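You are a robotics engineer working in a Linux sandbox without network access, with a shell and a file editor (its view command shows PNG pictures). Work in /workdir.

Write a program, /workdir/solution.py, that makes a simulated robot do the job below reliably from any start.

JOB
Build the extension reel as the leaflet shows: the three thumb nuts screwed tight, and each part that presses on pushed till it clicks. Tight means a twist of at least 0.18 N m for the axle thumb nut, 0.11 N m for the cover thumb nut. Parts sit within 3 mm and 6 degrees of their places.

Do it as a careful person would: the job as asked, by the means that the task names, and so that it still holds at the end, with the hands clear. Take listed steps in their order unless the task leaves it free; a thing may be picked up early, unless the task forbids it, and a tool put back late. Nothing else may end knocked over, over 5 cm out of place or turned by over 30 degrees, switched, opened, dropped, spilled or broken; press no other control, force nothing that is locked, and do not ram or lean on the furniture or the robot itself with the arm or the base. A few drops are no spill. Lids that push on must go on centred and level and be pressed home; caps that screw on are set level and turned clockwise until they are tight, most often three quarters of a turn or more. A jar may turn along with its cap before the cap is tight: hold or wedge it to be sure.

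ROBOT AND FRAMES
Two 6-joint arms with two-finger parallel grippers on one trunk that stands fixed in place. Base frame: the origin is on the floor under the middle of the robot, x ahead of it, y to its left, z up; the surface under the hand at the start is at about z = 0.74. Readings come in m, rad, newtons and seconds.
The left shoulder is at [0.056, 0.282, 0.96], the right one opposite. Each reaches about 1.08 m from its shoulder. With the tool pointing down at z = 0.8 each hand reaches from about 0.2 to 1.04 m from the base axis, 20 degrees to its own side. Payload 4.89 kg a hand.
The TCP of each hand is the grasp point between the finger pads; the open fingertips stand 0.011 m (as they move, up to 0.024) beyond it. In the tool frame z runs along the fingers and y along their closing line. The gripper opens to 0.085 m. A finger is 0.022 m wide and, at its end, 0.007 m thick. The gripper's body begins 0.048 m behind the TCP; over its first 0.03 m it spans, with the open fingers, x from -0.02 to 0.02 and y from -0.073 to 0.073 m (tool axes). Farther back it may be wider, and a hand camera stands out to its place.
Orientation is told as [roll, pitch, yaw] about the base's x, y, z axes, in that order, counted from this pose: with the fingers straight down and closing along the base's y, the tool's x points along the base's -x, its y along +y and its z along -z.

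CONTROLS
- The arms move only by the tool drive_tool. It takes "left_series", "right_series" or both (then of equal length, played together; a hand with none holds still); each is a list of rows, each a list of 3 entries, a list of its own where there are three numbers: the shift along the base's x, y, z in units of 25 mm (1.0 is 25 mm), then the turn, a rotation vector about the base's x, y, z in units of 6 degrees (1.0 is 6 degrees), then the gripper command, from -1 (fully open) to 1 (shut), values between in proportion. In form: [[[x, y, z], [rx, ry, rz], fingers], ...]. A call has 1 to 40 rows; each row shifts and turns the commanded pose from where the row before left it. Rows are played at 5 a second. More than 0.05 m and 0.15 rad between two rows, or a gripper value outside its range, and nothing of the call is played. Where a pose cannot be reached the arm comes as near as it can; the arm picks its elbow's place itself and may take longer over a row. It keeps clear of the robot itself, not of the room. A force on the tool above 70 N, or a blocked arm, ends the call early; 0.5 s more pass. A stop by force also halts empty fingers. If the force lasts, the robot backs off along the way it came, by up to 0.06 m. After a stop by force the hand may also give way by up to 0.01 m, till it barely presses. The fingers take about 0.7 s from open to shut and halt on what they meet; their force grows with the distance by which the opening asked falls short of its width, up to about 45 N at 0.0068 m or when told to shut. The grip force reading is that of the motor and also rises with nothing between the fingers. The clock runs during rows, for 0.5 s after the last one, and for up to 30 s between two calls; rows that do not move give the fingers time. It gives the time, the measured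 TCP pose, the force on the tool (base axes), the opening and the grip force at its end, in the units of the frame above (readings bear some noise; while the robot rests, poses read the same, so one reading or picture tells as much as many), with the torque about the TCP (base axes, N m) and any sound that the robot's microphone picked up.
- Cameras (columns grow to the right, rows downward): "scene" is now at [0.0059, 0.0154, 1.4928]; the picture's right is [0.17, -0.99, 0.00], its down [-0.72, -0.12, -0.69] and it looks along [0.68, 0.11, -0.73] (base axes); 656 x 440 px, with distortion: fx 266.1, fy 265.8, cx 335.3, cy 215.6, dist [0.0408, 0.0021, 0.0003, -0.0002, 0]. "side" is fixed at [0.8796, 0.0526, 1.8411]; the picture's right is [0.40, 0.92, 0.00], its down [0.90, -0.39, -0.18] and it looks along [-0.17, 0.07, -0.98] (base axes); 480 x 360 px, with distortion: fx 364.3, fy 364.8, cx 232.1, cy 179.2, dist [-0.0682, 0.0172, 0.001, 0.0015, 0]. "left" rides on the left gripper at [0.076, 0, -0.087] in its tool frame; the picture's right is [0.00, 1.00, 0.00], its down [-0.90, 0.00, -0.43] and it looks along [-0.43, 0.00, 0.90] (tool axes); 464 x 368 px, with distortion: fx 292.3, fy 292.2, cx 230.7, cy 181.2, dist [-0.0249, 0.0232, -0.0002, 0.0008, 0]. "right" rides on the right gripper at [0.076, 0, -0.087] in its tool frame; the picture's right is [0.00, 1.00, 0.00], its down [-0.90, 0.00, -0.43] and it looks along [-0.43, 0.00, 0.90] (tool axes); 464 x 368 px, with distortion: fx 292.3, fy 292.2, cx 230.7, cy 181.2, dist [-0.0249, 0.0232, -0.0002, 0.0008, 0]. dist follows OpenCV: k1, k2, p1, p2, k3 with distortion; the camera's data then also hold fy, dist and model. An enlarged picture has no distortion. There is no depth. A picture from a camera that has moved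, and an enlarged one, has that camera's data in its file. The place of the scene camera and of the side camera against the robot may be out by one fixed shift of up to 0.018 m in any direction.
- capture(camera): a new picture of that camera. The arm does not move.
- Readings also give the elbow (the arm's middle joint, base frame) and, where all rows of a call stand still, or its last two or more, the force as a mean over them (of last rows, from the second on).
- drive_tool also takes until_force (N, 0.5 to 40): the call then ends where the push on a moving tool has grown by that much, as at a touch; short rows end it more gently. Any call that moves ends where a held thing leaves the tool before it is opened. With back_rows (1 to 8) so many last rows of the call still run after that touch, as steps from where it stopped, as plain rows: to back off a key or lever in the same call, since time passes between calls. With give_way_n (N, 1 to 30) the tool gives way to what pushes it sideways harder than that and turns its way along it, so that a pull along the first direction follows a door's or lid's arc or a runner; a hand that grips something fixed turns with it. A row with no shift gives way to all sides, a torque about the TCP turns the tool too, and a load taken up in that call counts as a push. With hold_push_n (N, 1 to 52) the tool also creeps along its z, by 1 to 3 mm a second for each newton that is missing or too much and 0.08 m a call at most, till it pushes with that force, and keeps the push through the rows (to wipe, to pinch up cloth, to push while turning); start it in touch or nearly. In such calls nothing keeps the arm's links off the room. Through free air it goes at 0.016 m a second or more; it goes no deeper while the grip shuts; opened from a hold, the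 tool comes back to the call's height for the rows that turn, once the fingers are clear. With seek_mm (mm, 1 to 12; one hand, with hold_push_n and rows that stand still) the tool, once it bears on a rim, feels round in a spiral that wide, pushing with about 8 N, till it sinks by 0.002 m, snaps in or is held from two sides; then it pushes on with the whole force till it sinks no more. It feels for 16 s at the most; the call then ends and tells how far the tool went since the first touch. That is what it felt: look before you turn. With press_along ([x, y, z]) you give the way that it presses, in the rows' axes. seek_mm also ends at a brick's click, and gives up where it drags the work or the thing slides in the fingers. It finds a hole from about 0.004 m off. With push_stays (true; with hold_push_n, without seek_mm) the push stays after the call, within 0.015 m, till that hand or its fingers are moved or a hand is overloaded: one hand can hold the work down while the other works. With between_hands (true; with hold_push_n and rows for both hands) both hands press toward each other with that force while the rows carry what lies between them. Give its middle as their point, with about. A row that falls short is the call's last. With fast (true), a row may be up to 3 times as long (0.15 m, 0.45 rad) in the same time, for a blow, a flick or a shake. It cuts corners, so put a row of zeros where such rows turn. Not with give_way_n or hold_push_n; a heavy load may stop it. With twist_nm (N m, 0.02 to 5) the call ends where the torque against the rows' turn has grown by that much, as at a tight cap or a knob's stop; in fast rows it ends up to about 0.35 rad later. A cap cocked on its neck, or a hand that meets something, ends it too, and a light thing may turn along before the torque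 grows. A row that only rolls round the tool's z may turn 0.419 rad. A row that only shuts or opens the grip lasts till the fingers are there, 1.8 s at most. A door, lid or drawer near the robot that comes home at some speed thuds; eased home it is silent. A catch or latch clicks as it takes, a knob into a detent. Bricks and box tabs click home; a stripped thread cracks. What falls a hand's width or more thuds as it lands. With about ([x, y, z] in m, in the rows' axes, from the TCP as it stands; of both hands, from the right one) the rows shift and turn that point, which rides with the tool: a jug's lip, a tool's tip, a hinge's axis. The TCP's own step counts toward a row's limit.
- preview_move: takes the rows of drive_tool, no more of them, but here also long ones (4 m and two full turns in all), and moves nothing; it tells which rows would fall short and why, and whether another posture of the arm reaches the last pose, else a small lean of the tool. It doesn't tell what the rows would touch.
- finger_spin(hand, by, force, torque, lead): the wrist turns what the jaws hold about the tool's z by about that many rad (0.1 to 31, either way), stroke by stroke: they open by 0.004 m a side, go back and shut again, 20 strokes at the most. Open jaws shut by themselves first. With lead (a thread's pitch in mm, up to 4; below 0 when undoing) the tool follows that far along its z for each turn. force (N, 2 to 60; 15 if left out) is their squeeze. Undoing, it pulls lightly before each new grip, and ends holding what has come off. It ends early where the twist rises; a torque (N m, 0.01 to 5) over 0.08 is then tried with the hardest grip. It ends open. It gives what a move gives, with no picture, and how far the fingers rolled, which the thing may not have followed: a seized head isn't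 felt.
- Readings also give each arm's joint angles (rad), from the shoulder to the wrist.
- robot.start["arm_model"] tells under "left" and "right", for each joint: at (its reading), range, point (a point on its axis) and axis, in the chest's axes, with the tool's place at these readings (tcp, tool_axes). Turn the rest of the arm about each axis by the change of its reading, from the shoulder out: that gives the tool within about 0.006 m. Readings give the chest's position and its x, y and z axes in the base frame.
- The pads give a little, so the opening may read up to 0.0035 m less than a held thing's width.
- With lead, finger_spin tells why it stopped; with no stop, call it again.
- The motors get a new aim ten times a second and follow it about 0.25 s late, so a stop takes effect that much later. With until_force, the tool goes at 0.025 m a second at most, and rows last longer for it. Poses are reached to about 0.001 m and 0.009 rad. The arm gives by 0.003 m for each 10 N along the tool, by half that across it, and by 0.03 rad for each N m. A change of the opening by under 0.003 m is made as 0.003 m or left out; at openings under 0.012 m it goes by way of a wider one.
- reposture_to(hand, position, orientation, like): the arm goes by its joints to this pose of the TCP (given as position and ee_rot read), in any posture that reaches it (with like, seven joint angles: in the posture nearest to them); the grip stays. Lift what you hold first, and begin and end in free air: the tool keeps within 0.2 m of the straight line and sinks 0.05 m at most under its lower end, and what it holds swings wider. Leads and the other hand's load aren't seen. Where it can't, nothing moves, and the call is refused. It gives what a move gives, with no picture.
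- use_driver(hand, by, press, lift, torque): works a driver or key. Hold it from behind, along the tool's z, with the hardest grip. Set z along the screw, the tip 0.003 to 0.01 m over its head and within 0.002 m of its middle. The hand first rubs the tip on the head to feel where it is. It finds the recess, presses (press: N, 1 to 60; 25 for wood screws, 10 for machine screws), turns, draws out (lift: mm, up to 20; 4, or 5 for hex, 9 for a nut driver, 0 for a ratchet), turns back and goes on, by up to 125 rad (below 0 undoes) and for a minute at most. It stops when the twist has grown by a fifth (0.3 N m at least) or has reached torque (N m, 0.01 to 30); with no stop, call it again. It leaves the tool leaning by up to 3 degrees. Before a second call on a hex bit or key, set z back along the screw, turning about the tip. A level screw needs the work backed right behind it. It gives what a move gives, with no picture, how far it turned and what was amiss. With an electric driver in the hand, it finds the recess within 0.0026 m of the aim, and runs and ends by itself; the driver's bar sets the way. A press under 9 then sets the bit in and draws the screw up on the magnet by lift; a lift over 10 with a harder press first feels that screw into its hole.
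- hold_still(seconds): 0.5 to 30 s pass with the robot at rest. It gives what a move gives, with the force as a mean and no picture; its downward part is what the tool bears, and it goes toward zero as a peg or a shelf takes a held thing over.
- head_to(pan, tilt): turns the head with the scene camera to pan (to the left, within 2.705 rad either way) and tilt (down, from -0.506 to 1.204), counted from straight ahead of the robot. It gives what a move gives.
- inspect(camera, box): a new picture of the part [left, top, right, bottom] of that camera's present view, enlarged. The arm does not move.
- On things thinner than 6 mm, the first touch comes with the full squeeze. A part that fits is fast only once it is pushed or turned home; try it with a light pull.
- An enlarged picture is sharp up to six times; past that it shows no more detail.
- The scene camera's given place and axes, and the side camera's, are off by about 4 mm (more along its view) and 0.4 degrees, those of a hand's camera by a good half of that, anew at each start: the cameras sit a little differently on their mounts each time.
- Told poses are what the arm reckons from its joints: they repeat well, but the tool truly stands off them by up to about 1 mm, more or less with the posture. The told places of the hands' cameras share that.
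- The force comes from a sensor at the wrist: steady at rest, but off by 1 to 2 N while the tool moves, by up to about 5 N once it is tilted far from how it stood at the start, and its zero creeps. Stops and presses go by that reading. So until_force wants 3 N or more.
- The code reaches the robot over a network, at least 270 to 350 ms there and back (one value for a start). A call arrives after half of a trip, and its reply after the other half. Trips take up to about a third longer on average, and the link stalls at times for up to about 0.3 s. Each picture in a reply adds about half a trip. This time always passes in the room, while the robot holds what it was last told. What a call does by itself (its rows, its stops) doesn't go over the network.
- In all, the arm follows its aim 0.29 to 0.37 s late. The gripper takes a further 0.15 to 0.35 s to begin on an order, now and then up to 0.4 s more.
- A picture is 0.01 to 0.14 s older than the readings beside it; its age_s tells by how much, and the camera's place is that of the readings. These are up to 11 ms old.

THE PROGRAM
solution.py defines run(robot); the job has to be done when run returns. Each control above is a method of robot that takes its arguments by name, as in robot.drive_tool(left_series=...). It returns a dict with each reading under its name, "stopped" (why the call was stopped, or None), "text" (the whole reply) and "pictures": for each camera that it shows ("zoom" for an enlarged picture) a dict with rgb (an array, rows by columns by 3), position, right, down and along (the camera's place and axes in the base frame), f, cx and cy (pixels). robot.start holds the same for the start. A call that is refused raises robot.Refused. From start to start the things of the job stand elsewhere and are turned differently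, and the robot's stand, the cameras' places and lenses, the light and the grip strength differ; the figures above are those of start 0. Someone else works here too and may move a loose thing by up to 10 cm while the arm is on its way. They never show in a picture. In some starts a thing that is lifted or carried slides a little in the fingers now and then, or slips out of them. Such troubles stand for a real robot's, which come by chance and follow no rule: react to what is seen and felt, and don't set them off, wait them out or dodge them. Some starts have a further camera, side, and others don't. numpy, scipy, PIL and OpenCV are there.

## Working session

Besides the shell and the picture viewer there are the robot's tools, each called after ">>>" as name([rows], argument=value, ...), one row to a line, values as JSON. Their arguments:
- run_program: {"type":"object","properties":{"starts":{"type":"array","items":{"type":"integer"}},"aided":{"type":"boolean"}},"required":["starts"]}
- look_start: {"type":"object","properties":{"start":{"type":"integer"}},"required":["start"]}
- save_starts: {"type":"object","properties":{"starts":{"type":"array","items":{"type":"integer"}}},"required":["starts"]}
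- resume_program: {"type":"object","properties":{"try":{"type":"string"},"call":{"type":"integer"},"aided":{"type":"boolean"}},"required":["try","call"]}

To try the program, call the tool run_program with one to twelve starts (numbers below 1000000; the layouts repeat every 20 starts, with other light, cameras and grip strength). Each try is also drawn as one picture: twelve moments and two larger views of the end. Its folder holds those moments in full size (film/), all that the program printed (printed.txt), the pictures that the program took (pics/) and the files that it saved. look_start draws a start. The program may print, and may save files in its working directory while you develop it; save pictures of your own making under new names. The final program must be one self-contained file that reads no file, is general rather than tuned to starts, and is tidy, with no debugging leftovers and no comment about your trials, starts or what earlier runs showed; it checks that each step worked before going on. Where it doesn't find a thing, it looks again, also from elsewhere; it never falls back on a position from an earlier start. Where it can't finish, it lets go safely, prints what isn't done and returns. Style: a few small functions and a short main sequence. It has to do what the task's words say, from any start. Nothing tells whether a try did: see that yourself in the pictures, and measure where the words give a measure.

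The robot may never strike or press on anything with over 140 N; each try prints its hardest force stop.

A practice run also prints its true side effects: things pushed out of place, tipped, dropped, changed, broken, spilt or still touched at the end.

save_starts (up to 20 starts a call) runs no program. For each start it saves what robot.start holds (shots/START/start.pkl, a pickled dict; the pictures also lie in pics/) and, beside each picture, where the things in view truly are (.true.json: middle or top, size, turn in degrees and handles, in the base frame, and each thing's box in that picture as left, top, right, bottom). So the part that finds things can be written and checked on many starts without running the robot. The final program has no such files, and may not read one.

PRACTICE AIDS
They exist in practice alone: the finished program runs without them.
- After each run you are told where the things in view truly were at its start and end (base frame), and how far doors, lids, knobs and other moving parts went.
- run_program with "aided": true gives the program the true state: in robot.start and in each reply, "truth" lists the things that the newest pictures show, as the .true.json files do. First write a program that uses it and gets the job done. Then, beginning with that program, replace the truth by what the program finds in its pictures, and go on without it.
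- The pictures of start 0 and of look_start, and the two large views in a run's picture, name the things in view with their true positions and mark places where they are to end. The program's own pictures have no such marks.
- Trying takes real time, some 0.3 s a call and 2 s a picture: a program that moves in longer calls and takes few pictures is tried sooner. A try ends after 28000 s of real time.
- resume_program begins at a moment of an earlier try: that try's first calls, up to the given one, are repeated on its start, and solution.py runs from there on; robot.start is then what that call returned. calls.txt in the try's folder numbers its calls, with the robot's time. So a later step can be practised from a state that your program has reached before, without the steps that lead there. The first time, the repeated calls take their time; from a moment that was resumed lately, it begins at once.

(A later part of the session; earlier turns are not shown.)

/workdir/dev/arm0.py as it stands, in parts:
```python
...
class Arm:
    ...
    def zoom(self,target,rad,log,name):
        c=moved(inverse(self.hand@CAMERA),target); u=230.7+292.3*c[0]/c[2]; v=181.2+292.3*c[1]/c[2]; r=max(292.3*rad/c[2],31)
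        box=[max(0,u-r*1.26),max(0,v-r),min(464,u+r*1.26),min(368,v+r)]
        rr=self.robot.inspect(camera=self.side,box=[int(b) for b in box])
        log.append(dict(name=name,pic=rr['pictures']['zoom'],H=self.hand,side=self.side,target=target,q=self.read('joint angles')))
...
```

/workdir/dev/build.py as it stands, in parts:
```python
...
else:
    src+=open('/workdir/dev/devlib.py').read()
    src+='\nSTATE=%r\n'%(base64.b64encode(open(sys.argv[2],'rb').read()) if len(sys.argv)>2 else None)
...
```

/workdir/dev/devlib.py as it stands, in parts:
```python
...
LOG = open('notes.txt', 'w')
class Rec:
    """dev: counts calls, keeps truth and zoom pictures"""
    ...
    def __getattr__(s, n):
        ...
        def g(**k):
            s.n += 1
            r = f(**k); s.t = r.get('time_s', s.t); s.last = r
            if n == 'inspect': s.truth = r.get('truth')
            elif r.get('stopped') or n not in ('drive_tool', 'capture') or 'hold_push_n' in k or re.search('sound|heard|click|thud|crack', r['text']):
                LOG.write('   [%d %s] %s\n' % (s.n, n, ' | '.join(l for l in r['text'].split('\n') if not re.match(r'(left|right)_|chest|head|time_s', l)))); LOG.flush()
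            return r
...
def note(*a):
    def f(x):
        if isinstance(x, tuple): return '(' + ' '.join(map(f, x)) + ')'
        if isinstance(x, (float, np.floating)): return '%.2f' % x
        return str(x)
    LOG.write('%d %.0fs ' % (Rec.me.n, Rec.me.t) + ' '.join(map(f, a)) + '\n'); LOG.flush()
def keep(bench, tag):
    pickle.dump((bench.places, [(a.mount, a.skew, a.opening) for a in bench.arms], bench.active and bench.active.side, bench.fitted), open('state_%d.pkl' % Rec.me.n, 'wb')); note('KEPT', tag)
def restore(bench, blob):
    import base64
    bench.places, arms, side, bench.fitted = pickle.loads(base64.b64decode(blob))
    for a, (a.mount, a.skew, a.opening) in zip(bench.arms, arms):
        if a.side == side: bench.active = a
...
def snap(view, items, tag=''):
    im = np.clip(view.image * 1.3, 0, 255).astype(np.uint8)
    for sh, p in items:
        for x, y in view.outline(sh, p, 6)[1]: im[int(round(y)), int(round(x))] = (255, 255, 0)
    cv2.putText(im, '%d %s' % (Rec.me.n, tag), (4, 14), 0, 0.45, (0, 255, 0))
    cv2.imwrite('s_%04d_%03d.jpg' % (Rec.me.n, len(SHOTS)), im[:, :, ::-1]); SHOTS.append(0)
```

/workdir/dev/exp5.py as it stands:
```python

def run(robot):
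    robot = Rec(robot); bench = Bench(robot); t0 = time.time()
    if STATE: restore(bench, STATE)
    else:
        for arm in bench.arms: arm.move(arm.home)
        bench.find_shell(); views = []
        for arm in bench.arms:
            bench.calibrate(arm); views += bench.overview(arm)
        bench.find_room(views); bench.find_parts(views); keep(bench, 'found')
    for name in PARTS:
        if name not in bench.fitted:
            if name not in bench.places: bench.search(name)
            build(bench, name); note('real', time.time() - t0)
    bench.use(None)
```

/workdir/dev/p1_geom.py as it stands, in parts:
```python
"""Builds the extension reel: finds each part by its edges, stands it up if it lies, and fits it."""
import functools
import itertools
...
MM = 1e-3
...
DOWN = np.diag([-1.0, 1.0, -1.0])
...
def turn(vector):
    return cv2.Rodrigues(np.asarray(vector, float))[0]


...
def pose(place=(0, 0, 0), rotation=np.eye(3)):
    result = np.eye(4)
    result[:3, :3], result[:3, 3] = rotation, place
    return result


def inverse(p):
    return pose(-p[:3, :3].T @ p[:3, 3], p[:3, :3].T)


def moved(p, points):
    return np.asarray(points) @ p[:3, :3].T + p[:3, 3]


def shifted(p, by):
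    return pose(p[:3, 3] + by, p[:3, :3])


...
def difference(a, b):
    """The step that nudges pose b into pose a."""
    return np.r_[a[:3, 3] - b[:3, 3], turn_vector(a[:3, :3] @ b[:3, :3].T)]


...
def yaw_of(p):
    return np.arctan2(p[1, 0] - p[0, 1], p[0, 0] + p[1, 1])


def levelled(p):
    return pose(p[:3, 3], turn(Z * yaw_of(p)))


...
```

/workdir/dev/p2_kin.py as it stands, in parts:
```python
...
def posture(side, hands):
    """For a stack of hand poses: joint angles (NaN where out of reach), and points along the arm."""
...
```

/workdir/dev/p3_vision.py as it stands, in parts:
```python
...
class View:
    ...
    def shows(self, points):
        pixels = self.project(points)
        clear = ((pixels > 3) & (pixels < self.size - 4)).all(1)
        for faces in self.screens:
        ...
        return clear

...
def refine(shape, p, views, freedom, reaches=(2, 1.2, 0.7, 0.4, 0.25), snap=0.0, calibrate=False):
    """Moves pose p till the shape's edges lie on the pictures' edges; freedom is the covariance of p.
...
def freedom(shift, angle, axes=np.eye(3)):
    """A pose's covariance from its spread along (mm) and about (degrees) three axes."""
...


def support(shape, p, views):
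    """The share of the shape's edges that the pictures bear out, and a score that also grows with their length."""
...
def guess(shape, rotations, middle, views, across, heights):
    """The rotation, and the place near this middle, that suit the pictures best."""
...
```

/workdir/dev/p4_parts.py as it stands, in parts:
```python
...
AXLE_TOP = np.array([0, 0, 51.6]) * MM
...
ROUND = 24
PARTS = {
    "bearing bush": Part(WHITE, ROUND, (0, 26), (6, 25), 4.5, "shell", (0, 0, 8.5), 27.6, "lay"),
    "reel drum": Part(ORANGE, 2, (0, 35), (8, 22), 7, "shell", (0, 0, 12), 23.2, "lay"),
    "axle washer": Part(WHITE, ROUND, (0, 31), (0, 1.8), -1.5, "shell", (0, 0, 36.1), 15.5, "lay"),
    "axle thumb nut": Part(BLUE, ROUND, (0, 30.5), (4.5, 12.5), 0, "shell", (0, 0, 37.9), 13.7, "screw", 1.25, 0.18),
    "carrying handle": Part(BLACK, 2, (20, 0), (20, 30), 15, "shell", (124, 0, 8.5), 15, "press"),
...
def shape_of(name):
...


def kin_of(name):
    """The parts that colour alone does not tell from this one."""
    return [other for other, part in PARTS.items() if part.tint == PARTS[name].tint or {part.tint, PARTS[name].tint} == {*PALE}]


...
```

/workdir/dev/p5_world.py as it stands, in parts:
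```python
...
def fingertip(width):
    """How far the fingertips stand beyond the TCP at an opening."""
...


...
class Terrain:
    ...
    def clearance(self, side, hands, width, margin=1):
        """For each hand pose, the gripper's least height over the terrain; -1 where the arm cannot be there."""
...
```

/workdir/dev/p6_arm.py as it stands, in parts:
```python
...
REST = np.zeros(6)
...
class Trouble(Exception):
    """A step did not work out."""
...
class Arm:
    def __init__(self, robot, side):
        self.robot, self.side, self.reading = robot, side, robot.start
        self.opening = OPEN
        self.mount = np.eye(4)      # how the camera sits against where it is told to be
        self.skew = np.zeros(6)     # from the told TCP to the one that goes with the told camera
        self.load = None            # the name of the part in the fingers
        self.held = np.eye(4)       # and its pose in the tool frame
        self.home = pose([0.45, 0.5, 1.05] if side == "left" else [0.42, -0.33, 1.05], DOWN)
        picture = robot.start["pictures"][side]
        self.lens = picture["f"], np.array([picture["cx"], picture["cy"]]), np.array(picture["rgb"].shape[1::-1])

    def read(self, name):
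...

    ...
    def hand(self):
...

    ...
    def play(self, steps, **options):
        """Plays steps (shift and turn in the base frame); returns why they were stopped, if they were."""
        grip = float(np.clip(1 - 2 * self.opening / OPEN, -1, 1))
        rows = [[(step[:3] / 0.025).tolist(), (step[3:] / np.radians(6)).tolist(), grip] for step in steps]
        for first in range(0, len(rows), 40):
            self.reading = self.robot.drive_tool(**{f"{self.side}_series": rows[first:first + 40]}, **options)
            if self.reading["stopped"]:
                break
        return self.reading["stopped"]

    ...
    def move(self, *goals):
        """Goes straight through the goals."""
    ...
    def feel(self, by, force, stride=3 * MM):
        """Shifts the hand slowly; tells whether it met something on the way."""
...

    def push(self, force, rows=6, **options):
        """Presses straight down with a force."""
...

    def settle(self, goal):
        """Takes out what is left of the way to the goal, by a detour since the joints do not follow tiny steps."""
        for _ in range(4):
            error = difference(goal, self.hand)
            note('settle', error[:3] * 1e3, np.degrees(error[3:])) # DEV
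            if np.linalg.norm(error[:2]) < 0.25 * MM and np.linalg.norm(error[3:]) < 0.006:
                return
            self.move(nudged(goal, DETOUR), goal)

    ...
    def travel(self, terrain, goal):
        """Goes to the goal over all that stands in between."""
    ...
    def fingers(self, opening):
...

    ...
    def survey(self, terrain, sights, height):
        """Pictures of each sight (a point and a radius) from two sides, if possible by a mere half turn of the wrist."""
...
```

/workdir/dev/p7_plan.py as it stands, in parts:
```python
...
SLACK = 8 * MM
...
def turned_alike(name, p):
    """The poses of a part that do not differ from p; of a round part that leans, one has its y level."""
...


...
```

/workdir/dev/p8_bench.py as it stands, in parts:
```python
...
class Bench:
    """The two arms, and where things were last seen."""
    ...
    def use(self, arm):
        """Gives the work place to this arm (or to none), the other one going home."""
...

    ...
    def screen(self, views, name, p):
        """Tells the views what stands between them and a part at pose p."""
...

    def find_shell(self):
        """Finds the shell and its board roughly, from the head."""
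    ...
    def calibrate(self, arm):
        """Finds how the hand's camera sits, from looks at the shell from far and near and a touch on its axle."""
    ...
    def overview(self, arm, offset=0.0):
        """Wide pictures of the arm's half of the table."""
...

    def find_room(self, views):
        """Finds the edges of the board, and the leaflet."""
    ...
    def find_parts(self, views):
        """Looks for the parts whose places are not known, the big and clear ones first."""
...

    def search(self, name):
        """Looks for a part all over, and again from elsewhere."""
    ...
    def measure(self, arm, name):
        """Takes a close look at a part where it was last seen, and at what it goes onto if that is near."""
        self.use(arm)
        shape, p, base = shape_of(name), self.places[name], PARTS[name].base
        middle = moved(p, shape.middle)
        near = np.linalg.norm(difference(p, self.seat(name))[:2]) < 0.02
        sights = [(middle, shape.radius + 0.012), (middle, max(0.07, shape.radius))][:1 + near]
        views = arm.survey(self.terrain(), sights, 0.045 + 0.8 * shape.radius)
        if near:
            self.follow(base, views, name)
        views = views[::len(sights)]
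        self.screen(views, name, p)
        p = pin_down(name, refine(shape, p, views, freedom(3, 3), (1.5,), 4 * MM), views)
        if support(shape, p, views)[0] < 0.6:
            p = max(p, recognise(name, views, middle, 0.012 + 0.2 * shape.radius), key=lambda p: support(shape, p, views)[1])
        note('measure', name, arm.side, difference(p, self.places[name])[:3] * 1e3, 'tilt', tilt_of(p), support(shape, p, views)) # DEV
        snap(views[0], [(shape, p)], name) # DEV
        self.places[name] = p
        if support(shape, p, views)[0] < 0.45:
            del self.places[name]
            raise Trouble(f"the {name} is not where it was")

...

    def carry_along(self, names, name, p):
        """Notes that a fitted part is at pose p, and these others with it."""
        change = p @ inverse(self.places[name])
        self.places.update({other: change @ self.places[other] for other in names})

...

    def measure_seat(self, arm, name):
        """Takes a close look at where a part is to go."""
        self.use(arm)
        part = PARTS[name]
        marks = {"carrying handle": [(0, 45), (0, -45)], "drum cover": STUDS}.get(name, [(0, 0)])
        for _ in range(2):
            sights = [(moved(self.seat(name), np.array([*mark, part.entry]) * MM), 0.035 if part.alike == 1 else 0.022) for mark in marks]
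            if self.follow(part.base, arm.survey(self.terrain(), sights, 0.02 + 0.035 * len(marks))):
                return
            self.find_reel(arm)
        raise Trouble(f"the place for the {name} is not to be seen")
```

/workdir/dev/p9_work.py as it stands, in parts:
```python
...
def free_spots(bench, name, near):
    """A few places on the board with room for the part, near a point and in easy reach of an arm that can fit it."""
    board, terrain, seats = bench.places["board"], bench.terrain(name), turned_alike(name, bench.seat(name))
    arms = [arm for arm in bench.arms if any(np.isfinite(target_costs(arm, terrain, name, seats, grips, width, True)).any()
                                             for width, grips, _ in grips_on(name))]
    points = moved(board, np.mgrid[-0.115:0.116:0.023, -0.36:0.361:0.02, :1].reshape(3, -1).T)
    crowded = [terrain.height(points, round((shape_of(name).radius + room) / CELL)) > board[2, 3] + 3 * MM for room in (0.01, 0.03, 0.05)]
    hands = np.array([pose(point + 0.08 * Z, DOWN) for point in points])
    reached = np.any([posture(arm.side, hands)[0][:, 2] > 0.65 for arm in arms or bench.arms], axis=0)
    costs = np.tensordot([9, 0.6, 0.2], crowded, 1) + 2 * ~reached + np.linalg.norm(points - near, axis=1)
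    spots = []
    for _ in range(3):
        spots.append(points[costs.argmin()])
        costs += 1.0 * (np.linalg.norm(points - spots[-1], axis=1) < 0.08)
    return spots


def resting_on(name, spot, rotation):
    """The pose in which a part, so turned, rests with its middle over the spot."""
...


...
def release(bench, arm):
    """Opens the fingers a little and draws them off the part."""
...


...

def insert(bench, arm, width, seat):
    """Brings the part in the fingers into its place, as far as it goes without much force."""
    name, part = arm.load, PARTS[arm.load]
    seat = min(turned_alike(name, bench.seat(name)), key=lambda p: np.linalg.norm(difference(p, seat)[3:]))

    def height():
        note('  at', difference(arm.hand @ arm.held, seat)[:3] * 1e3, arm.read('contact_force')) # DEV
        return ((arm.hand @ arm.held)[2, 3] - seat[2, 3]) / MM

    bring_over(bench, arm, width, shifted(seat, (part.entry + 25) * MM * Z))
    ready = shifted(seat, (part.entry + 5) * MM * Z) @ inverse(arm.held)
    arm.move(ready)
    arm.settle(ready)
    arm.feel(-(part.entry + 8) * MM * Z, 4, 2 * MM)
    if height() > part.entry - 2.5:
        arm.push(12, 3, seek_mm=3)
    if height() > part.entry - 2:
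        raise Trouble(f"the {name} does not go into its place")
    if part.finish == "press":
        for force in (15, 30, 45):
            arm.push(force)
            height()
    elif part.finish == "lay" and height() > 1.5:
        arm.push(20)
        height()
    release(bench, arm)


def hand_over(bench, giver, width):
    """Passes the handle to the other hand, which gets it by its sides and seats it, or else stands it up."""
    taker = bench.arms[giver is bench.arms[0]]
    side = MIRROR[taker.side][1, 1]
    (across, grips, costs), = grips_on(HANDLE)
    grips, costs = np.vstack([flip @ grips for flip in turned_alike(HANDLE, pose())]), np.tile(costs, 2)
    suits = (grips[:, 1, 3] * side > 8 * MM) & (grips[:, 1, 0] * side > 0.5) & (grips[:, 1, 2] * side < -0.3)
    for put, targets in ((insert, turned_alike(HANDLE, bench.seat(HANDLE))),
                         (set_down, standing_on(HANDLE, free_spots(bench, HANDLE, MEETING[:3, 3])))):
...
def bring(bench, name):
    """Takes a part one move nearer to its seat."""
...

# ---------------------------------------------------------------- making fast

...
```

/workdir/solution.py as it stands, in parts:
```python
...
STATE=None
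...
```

View /workdir/a.png

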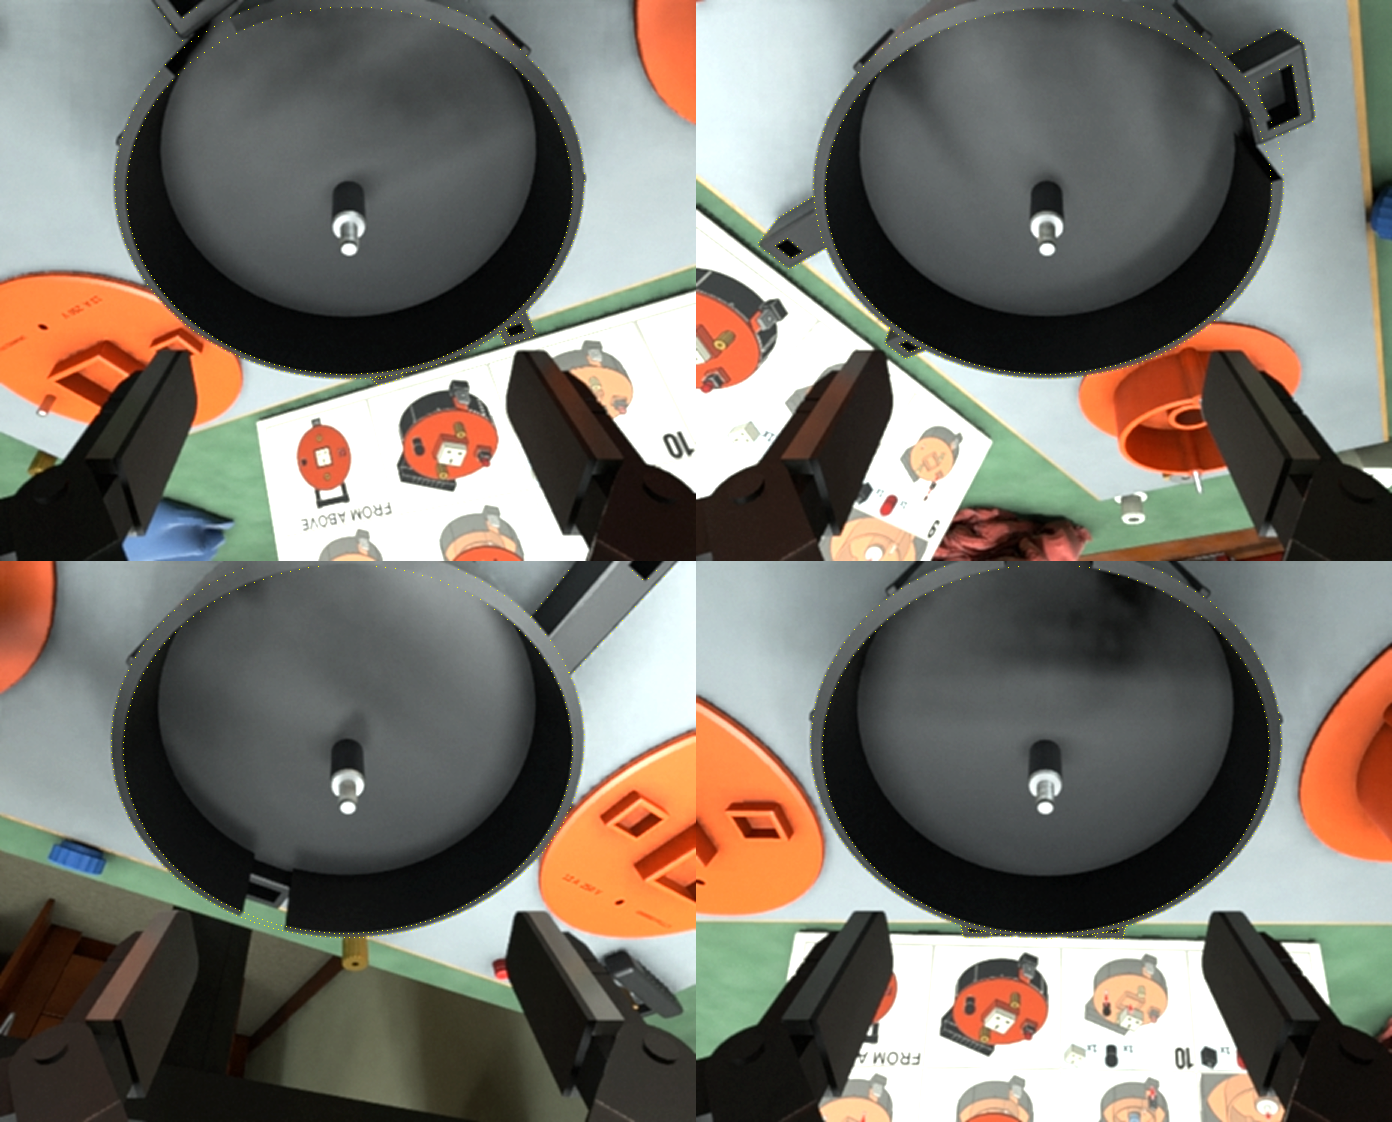

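```bash
cd /workdir; ls pics runs/002_start0/pics | grep png | tr '\n' ' '; python3 -c "
import cv2,glob
fs=sorted(glob.glob('runs/002_start0/pics/*zoom.png'))
ims=[cv2.resize(cv2.imread(f),(492,330)) for f in fs[:12]]
import numpy as np
while len(ims)%3: ims.append(ims[0]*0)
cv2.imwrite('a.png',np.vstack([np.hstack(ims[i:i+3]) for i in range(0,len(ims),3)]))"
```

```text
000_left.png 000_right.png 000_scene.png 000_side.png 001_zoom.png 002_zoom.png 003_zoom.png 004_zoom.png 005_zoom.png 006_zoom.png 007_zoom.png 
```

View /workdir/a.png

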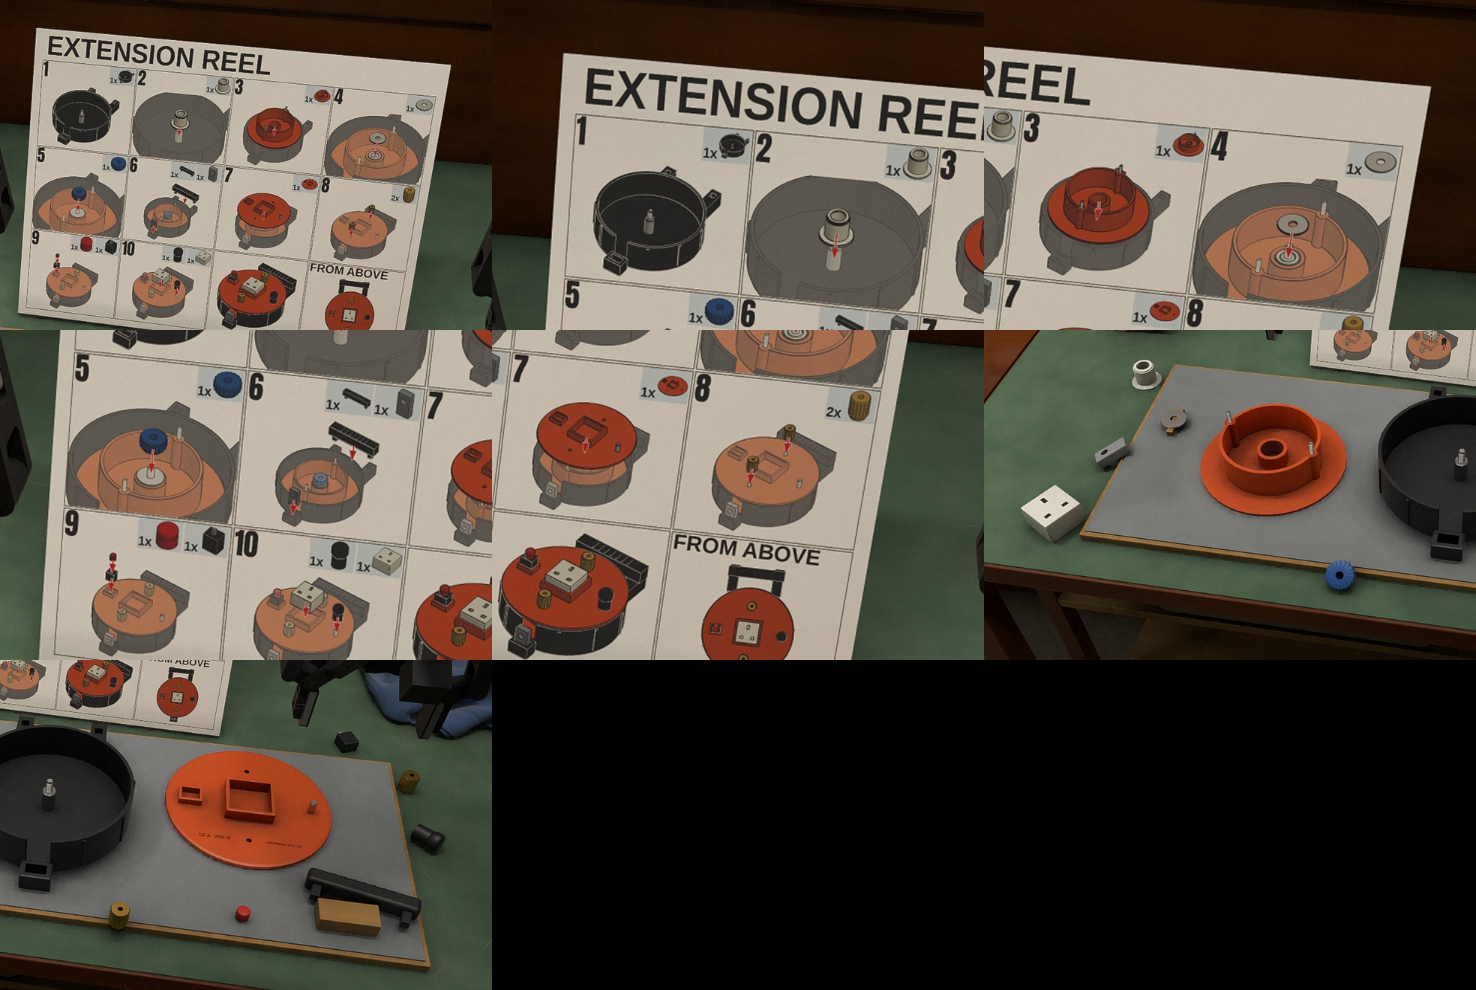

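```bash
cd /workdir; cp -r dev /tmp/dev_bak2; python3 - <<'EOF'
import re
def sub(f, a, b, cnt=1):
    s=open(f).read(); assert a in s, (f,a); open(f,'w').write(s.replace(a,b,cnt))
def between(f, a, b, new):
    s=open(f).read(); i=s.index(a); j=s.index(b,i) if b else len(s); open(f,'w').write(s[:i]+new+s[j:])
P='dev/p4_parts.py'
sub(P,'(0, 0, 8.5), 27.6, "lay"','(0, 0, 9), 27.1, "lay"')
sub(P,'(0, 0, 12), 23.2, "lay"','(0, 0, 12.5), 23, "lay"')
sub(P,'(0, 0, 36.1), 15.5, "lay"','(0, 0, 36.2), 15.4, "lay"')
sub(P,'(0, 0, 37.9), 13.7, "screw"','(0, 0, 38), 13.6, "screw"')
sub(P,'''def kin_of(name):''','''def turns_freely(name):
    """Whether a fitted part goes round with the drum."""
    return name != "shell" and (name == "reel drum" or turns_freely(PARTS[name].base))


def kin_of(name):''')

A='dev/p6_arm.py'
sub(A,'''        self.home = pose(''','''        self.clicked = False        # whether a click was heard since this was last cleared
        self.home = pose(''')
sub(A,'''            if self.reading["stopped"]:
                break''','''            self.clicked |= "click" in self.reading["text"]
            if self.reading["stopped"]:
                break''')
sub(A,'''        for _ in range(4):
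            error''','''        for _ in range(3):
            error''')
sub(A,'''            note('settle', error[:3] * 1e3, np.degrees(error[3:])) # DEV
            if np.linalg.norm(error[:2]) < 0.25 * MM and np.linalg.norm(error[3:]) < 0.006:''','''            if np.linalg.norm(error[:2]) < 0.45 * MM and np.abs(error[3:]).max() < 0.0055:''')

B='dev/p8_bench.py'
between(B,'    def carry_along(','    def measure_seat(','''    def carry_along(self, name, p):
        """Notes that a fitted part is at pose p; the others shift with it, and those fixed to it turn too."""
        change, axle = p @ inverse(self.places[name]), self.places["shell"][:3, 3]
        shift = pose(moved(change, axle) - axle)
        for other in self.fitted:
            self.places[other] = (change if turns_freely(other) == turns_freely(name) else shift) @ self.places[other]

    def follow(self, name, views):
        """Notes how the reel has shifted, by a fitted part that the pictures show; tells whether they do."""
        shape, p, level = shape_of(name), self.places[name], freedom((3, 3, 1), (0.01, 0.01, 1.5))
        self.screen(views, name, p)
        p = refine(shape, refine(shape, p, views, level, (1.5,), 3 * MM), views, level)
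        note('follow', name, difference(p, self.places[name])[:3] * 1e3, np.degrees(difference(p, self.places[name])[5]), support(shape, p, views)) # DEV
        snap(views[0], [(shape, p)], name) # DEV
        if support(shape, p, views)[0] > 0.5:
            self.carry_along(name, p)
        return support(shape, p, views)[0] > 0.5

    def rotor(self):
        """The part that shows how the drum is turned."""
        return next((name for name in ("drum cover", "reel drum") if name in self.fitted), None)

    def find_again(self, name, views, across, yaws):
        """Finds a fitted part that may have shifted so far and turned by one of these angles (degrees)."""
        shape, p = shape_of(name), self.places[name]
        p = guess(shape, [turn(Z * yaw) @ p[:3, :3] for yaw in np.radians(yaws)], moved(p, shape.middle), views, across, 0)
        note('find_again', name, difference(p, self.places[name])[:3] * 1e3, np.degrees(difference(p, self.places[name])[5])) # DEV
        self.carry_along(name, p)
        self.screen(views, name, p)

    def find_reel(self, arm):
        """Finds from above how the shell stands, and how the drum is turned in it."""
        self.use(arm)
        views = arm.survey(self.terrain(), [(moved(self.places["shell"], [0.02, 0, 0.03]), 1.0)], 0.19)
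        self.find_again("shell", views, 0.12, np.arange(-40, 41, 4))
        self.find_again("shell", views, 0.012, np.arange(-10, 11))
        if not self.follow("shell", views):
            raise Trouble("the reel is not to be seen")
        if name := self.rotor():
            views = arm.survey(self.terrain(), [(moved(self.places["shell"], AXLE_TOP), 0.075)], 0.11)
            self.screen(views, name, self.places[name])
            self.find_again(name, views, 0.006, np.arange(-180, 180, 2) / PARTS[name].alike)
            self.follow(name, views)

''')
sub(B,'self.follow(base, views, name)','self.follow(base, views)')

W='dev/p9_work.py'
between(W,'''    if part.finish == "press":
        for force in (15''','def hand_over','''    if part.finish == "press":
        press(arm, (8, 12, 16, 20))
        height()
    elif part.finish == "lay" and height() > 1.5:
        arm.push(20)
        height()
    release(bench, arm)


''')
sub(W,'''def insert(bench, arm, width, seat):''','''def press(arm, forces):
    """Pushes ever harder till it clicks."""
    for force in forces:
        if not arm.clicked:
            arm.push(force)
            note('  press', force, arm.hand[2, 3] * 1e3, arm.read('contact_force'), arm.clicked) # DEV


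def insert(bench, arm, width, seat):''')
sub(W,'''    arm.settle(ready)
''','''    arm.settle(ready)
    arm.clicked = False
''')
between(W,'# ---------------------------------------------------------------- making fast',None,'''def let_go(bench, arm):
    """Gets a hand clear after a mishap; what it holds is put down on the board as it hangs."""
    if arm.load and arm.width > arm.opening + 3 * MM:
        name, p = arm.load, arm.hand @ arm.held
        target = resting_on(name, free_spots(bench, name, p[:3, 3])[0], p[:3, :3])
        arm.shift(0.04 * Z)
        with contextlib.suppress(Trouble):
            arm.travel(bench.terrain(), shifted(target, 0.05 * Z) @ inverse(arm.held))
        arm.feel((target[2, 3] - 0.015 - (arm.hand @ arm.held)[2, 3]) * Z, 4)
        release(bench, arm)
    elif np.linalg.norm(difference(arm.hand, arm.home)[:3]) > 0.02:
        arm.load = None
        arm.fingers(arm.width + SLACK / 2)
        arm.shift(0.05 * Z)


# ---------------------------------------------------------------- making fast

def standing(bench, name):
    """How far a part stands beside and above its seat (mm) and how much it is turned against it (degrees)."""
    seat, p = bench.seat(name), bench.places[name]
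    p = bench.places[name] = min(turned_alike(name, p), key=lambda p: np.linalg.norm(difference(p, seat)[3:]))
    off = difference(p, seat)
    note('standing', name, off[:3] * 1e3, np.degrees(off[3:])) # DEV
    return np.linalg.norm(off[:2]) / MM, off[2] / MM, np.degrees(np.linalg.norm(off[3:5 if PARTS[name].alike == ROUND else 6]))


def hover(bench, name, height, width, turns, roll=0.0):
    """Brings a hand, pointing down, 0.04 m over the pose in which its fingertips are at a height on a part's axis.

    Of so many turns about that axis it takes one that is free and has the wrist near a roll."""
    p, terrain = levelled(bench.places[name]), bench.terrain()
    stances = np.array([p @ pose(Z * (height + fingertip(width)), turn(Z * 2 * np.pi * k / turns) @ DOWN) for k in range(turns)])
    above, options = stances + pose(0.04 * Z) - pose(), []
    for arm in bench.arms:
        angles, room = posture(arm.side, above)[0], bench.terrain(name).clearance(arm.side, stances, width)
        costs = 0.2 * np.abs(angles[:, 5] - roll) + 3 * (0.6 - angles[:, 2]).clip(0) + 100 * (3 * MM - room).clip(0) + (arm is not bench.active)
        options += [(cost, arm, goal) for cost, goal in zip(costs, above) if np.isfinite(cost)]
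    if not options:
        raise Trouble(f"the {name} is out of reach")
    _, arm, goal = min(options, key=lambda option: option[0])
    bench.use(arm)
    arm.opening = width and width + SLACK
    arm.travel(terrain, goal)
    arm.settle(goal)
    return arm


def come_down(arm, name):
    """Lowers a hovering hand around a part."""
    level = arm.hand[2, 3] - 0.04
    if arm.feel(-0.04 * Z, 5, 5 * MM) and arm.hand[2, 3] > level + 2.5 * MM:
        raise Trouble(f"the fingers met something on their way to the {name}")


def press_home(bench, name):
    """Presses on a part with the fingertips, which pass on both sides of the cutout's pin; tells whether it clicked."""
    top, gap = (22 * MM, 2 * MM) if name == "thermal cutout" else (shape_of(name).points[:, 2].max(), 0)
    arm = hover(bench, name, top, gap, 2 if gap else 4)
    arm.clicked = False
    arm.shift(-0.03 * Z)
    if arm.feel(-0.025 * Z, 4, 2 * MM):
        press(arm, (15, 20, 25, 30, 35, 40, 45, 52))
    arm.shift(0.05 * Z)
    return arm.clicked


def screw_tight(bench, name):
    """Runs a nut down its thread, then tightens it while pressing the reel onto the board; tells whether it is tight."""
    part = PARTS[name]
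    arm = hover(bench, name, part.zone[0] * MM, part.widths[1] * MM, ROUND, 2.0)
    come_down(arm, name)
    for _ in range(6):
        arm.reading = bench.robot.finger_spin(hand=arm.side, by=31, force=15, torque=0.07, lead=part.pitch)
        note('spun', difference(arm.hand, bench.seat(name))[:3] * 1e3, arm.width * 1e3) # DEV
        if "twist" in arm.reading["text"]:
            break
    arm.opening = arm.width
    arm.play([np.r_[0, 0, 0, 0, 0, 0.4]] * int(max(0, (1.5 - posture(arm.side, arm.hand)[0][0, 5]) / 0.4)) + [REST])
    zero, twist = arm.read("wrist_torque")[2], 0.0
    arm.fingers(0)
    note('  shut', arm.width * 1e3, arm.read('contact_force'), arm.read('wrist_torque'), zero) # DEV
    arm.push(10, 3)
    for _ in range(20):
        arm.play([np.r_[0, 0, 0, 0, 0, -0.02]] * 2, hold_push_n=10)
        twist = arm.read("wrist_torque")[2] - zero
        note('  twist', np.degrees(yaw_of(arm.hand @ pose(rotation=DOWN))), twist, arm.hand[2, 3] * 1e3, arm.read('contact_force')) # DEV
        if twist > TWIST * part.twist:
            break
    arm.fingers(part.widths[1] * MM + SLACK)
    arm.shift(0.05 * Z)
    bench.find_reel(arm)
    bench.places[name] = bench.seat(name)
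    return twist > 1.5 * part.twist


TWIST = 3


def align_drum(bench):
    """Turns the drum in the shell till it stands as the leaflet shows."""
    bench.find_reel(bench.active)
    name = bench.rotor()
    part = PARTS[name]
    period = 2 * np.pi / part.alike
    angle = (yaw_of(inverse(bench.places[name]) @ bench.places["shell"]) + period / 2) % period - period / 2
    note('ALIGN', name, np.degrees(angle)) # DEV
    if abs(angle) < np.radians(2.5):
        return True
    arm = hover(bench, name, (part.zone[0] + 2) * MM, part.widths[1] * MM, 4 // part.alike, angle / 2)
    come_down(arm, name)
    arm.fingers(part.widths[1] * MM - 2 * MM)
    count = int(abs(angle) / 0.06) + 1
    arm.play([np.r_[0, 0, 0, Z * angle / count]] * count + [REST] * 2)
    arm.fingers(part.widths[1] * MM + SLACK)
    arm.shift(0.05 * Z)
    return False


def advance(bench, name):
    """Does the next thing that a part needs; tells whether it is fitted now."""
    part = PARTS[name]
    if name not in bench.places:
        bench.search(name)
    if standing(bench, name)[0] > 10:
        bring(bench, name)
        return False
    keep(bench, name + ' in')  # DEV
    fast = part.finish == "lay" or (part.finish == "press" and bench.active.clicked)
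    bench.measure(bench.active, name)
    aside, above, turned = standing(bench, name)
    if aside > 3 or turned > 6 or above > part.entry - 2:
        bring(bench, name)
        return False
    if not fast or above > 2:
        fast = (screw_tight if part.finish == "screw" else press_home)(bench, name)
        bench.measure(bench.active, name)
        aside, above, turned = standing(bench, name)
        fast = fast or above < 2  # DEV
    return fast and aside < 3 and turned < 6 and above < 5


def persist(bench, step, *arguments):
    """Repeats a step till it reports success, starting afresh after each mishap."""
    for _ in range(8):
        try:
            if step(bench, *arguments):
                return
        except Trouble as trouble:
            print(f"Trying again: {trouble}.")
            note('TROUBLE', trouble) # DEV
            for arm in bench.arms:
                let_go(bench, arm)
    raise Trouble("it did not work in eight attempts")
''')
sub('dev/p1_geom.py','import functools','import contextlib\nimport functools')
open('dev/exp5.py','w').write('''
def run(robot):
    robot = Rec(robot); bench = Bench(robot); t0 = time.time()
    if STATE: restore(bench, STATE)
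    else:
        for arm in bench.arms: arm.move(arm.home)
        bench.find_shell(); views = []
        for arm in bench.arms:
            bench.calibrate(arm); views += bench.overview(arm)
        bench.find_room(views); bench.find_parts(views); keep(bench, 'found')
    for name in PARTS:
        if name not in bench.fitted:
            if name in ("drum cover", "thermal cutout"): persist(bench, align_drum)
            persist(bench, advance, name); bench.fitted.append(name); keep(bench, name); note('real', time.time() - t0)
    persist(bench, align_drum)
    bench.use(None)
''')
sub('dev/devlib.py',"            if n == 'inspect'","            if re.search('sound|heard|click|thud|crack', r['text']): LOG.write('SOUND %s\\n' % {k: v for k, v in r.items() if k != 'text' and k != 'pictures' and not re.match('left_|right_|chest|head', k)})\n            if n == 'inspect'")
EOF
python3 dev/build.py exp5 runs/014_start22/state_244.pkl
```

```text
1578 lines
```

>>> resume_program(try="014_start22", call=244)

```text
start 22: the program crashed; ended at 1815 s after 436 calls; force stops 0; side effects: none; picture: runs/015_start22/film.png
truly, at the start (base frame, m): bearing bush middle [0.707, 0.353, 0.753], turned 19.0 degrees; reel drum middle [0.762, 0.135, 0.781], turned -169.0 degrees; axle washer middle [0.733, 0.287, 0.761], turned -90.0 degrees; drum cover middle [0.738, -0.295, 0.763], turned -90.0 degrees; axle thumb nut middle [0.62, 0.056, 0.759], turned -109.0 degrees; lead guide middle [0.876, 0.292, 0.746], turned 163.0 degrees; cover thumb nut middle [0.632, -0.429, 0.764], turned -118.0 degrees; cover thumb nut middle [0.809, -0.441, 0.764], turned 36.0 degrees; thermal cutout middle [0.69, -0.486, 0.748], turned 5.0 degrees; reset button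 middle [0.676, -0.413, 0.758], turned 112.0 degrees; socket module middle [0.802, 0.28, 0.766], turned 4.0 degrees; crank grip middle [0.632, -0.499, 0.75], turned -174.0 degrees; carrying handle middle [0.588, -0.39, 0.772], turned -90.0 degrees; reel shell middle [0.703, -0.07, 0.778], turned -90.0 degrees; reel parts board middle [0.698, -0.07, 0.755], turned -90.0 degrees
truly, at the end (base frame, m): bearing bush middle [0.698, -0.088, 0.774], turned -71.0 degrees; reel drum middle [0.698, -0.088, 0.793], turned -87.0 degrees; axle washer middle [0.699, -0.088, 0.789], turned -107.0 degrees; drum cover middle [0.698, -0.088, 0.817], turned -87.0 degrees; axle thumb nut middle [0.699, -0.088, 0.797], turned -134.0 degrees; lead guide middle [0.59, -0.074, 0.772], turned -87.0 degrees; cover thumb nut middle [0.632, -0.428, 0.764], turned -118.0 degrees; cover thumb nut middle [0.754, -0.084, 0.823], turned 52.0 degrees; thermal cutout middle [0.69, -0.486, 0.748], turned 5.0 degrees; reset button middle [0.676, -0.412, 0.758], turned 112.0 degrees; socket module middle [0.802, 0.281, 0.766], turned 4.0 degrees; crank grip middle [0.632, -0.499, 0.75], turned -174.0 degrees; carrying handle middle [0.82, -0.06, 0.779], turned 103.0 degrees; reel shell middle [0.709, -0.086, 0.778], turned -77.0 degrees; reel parts board middle [0.698, -0.069, 0.755], turned -90.0 degrees; reel leaflet middle [0.973, -0.07, 0.873], turned -90.0 degrees
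Trying again: the drum cover does not go into its place.
Trying again: the reel is not to be seen.
Trying again: the reel is not to be seen.
Trying again: the reel is not to be seen.
Trying again: the reel is not to be seen.
Trying again: the left arm found no free way.
Trying again: the left arm found no free way.
Traceback (most recent call last):
  File "solution.py", line 1576, in run
    persist(bench, advance, name); bench.fitted.append(name); keep(bench, name); note('real', time.time() - t0)
    ~~~~~~~^^^^^^^^^^^^^^^^^^^^^^
  File "solution.py", line 1515, in persist
    raise Trouble("it did not work in eight attempts")
<run_path>.Trouble: it did not work in eight attempts
```

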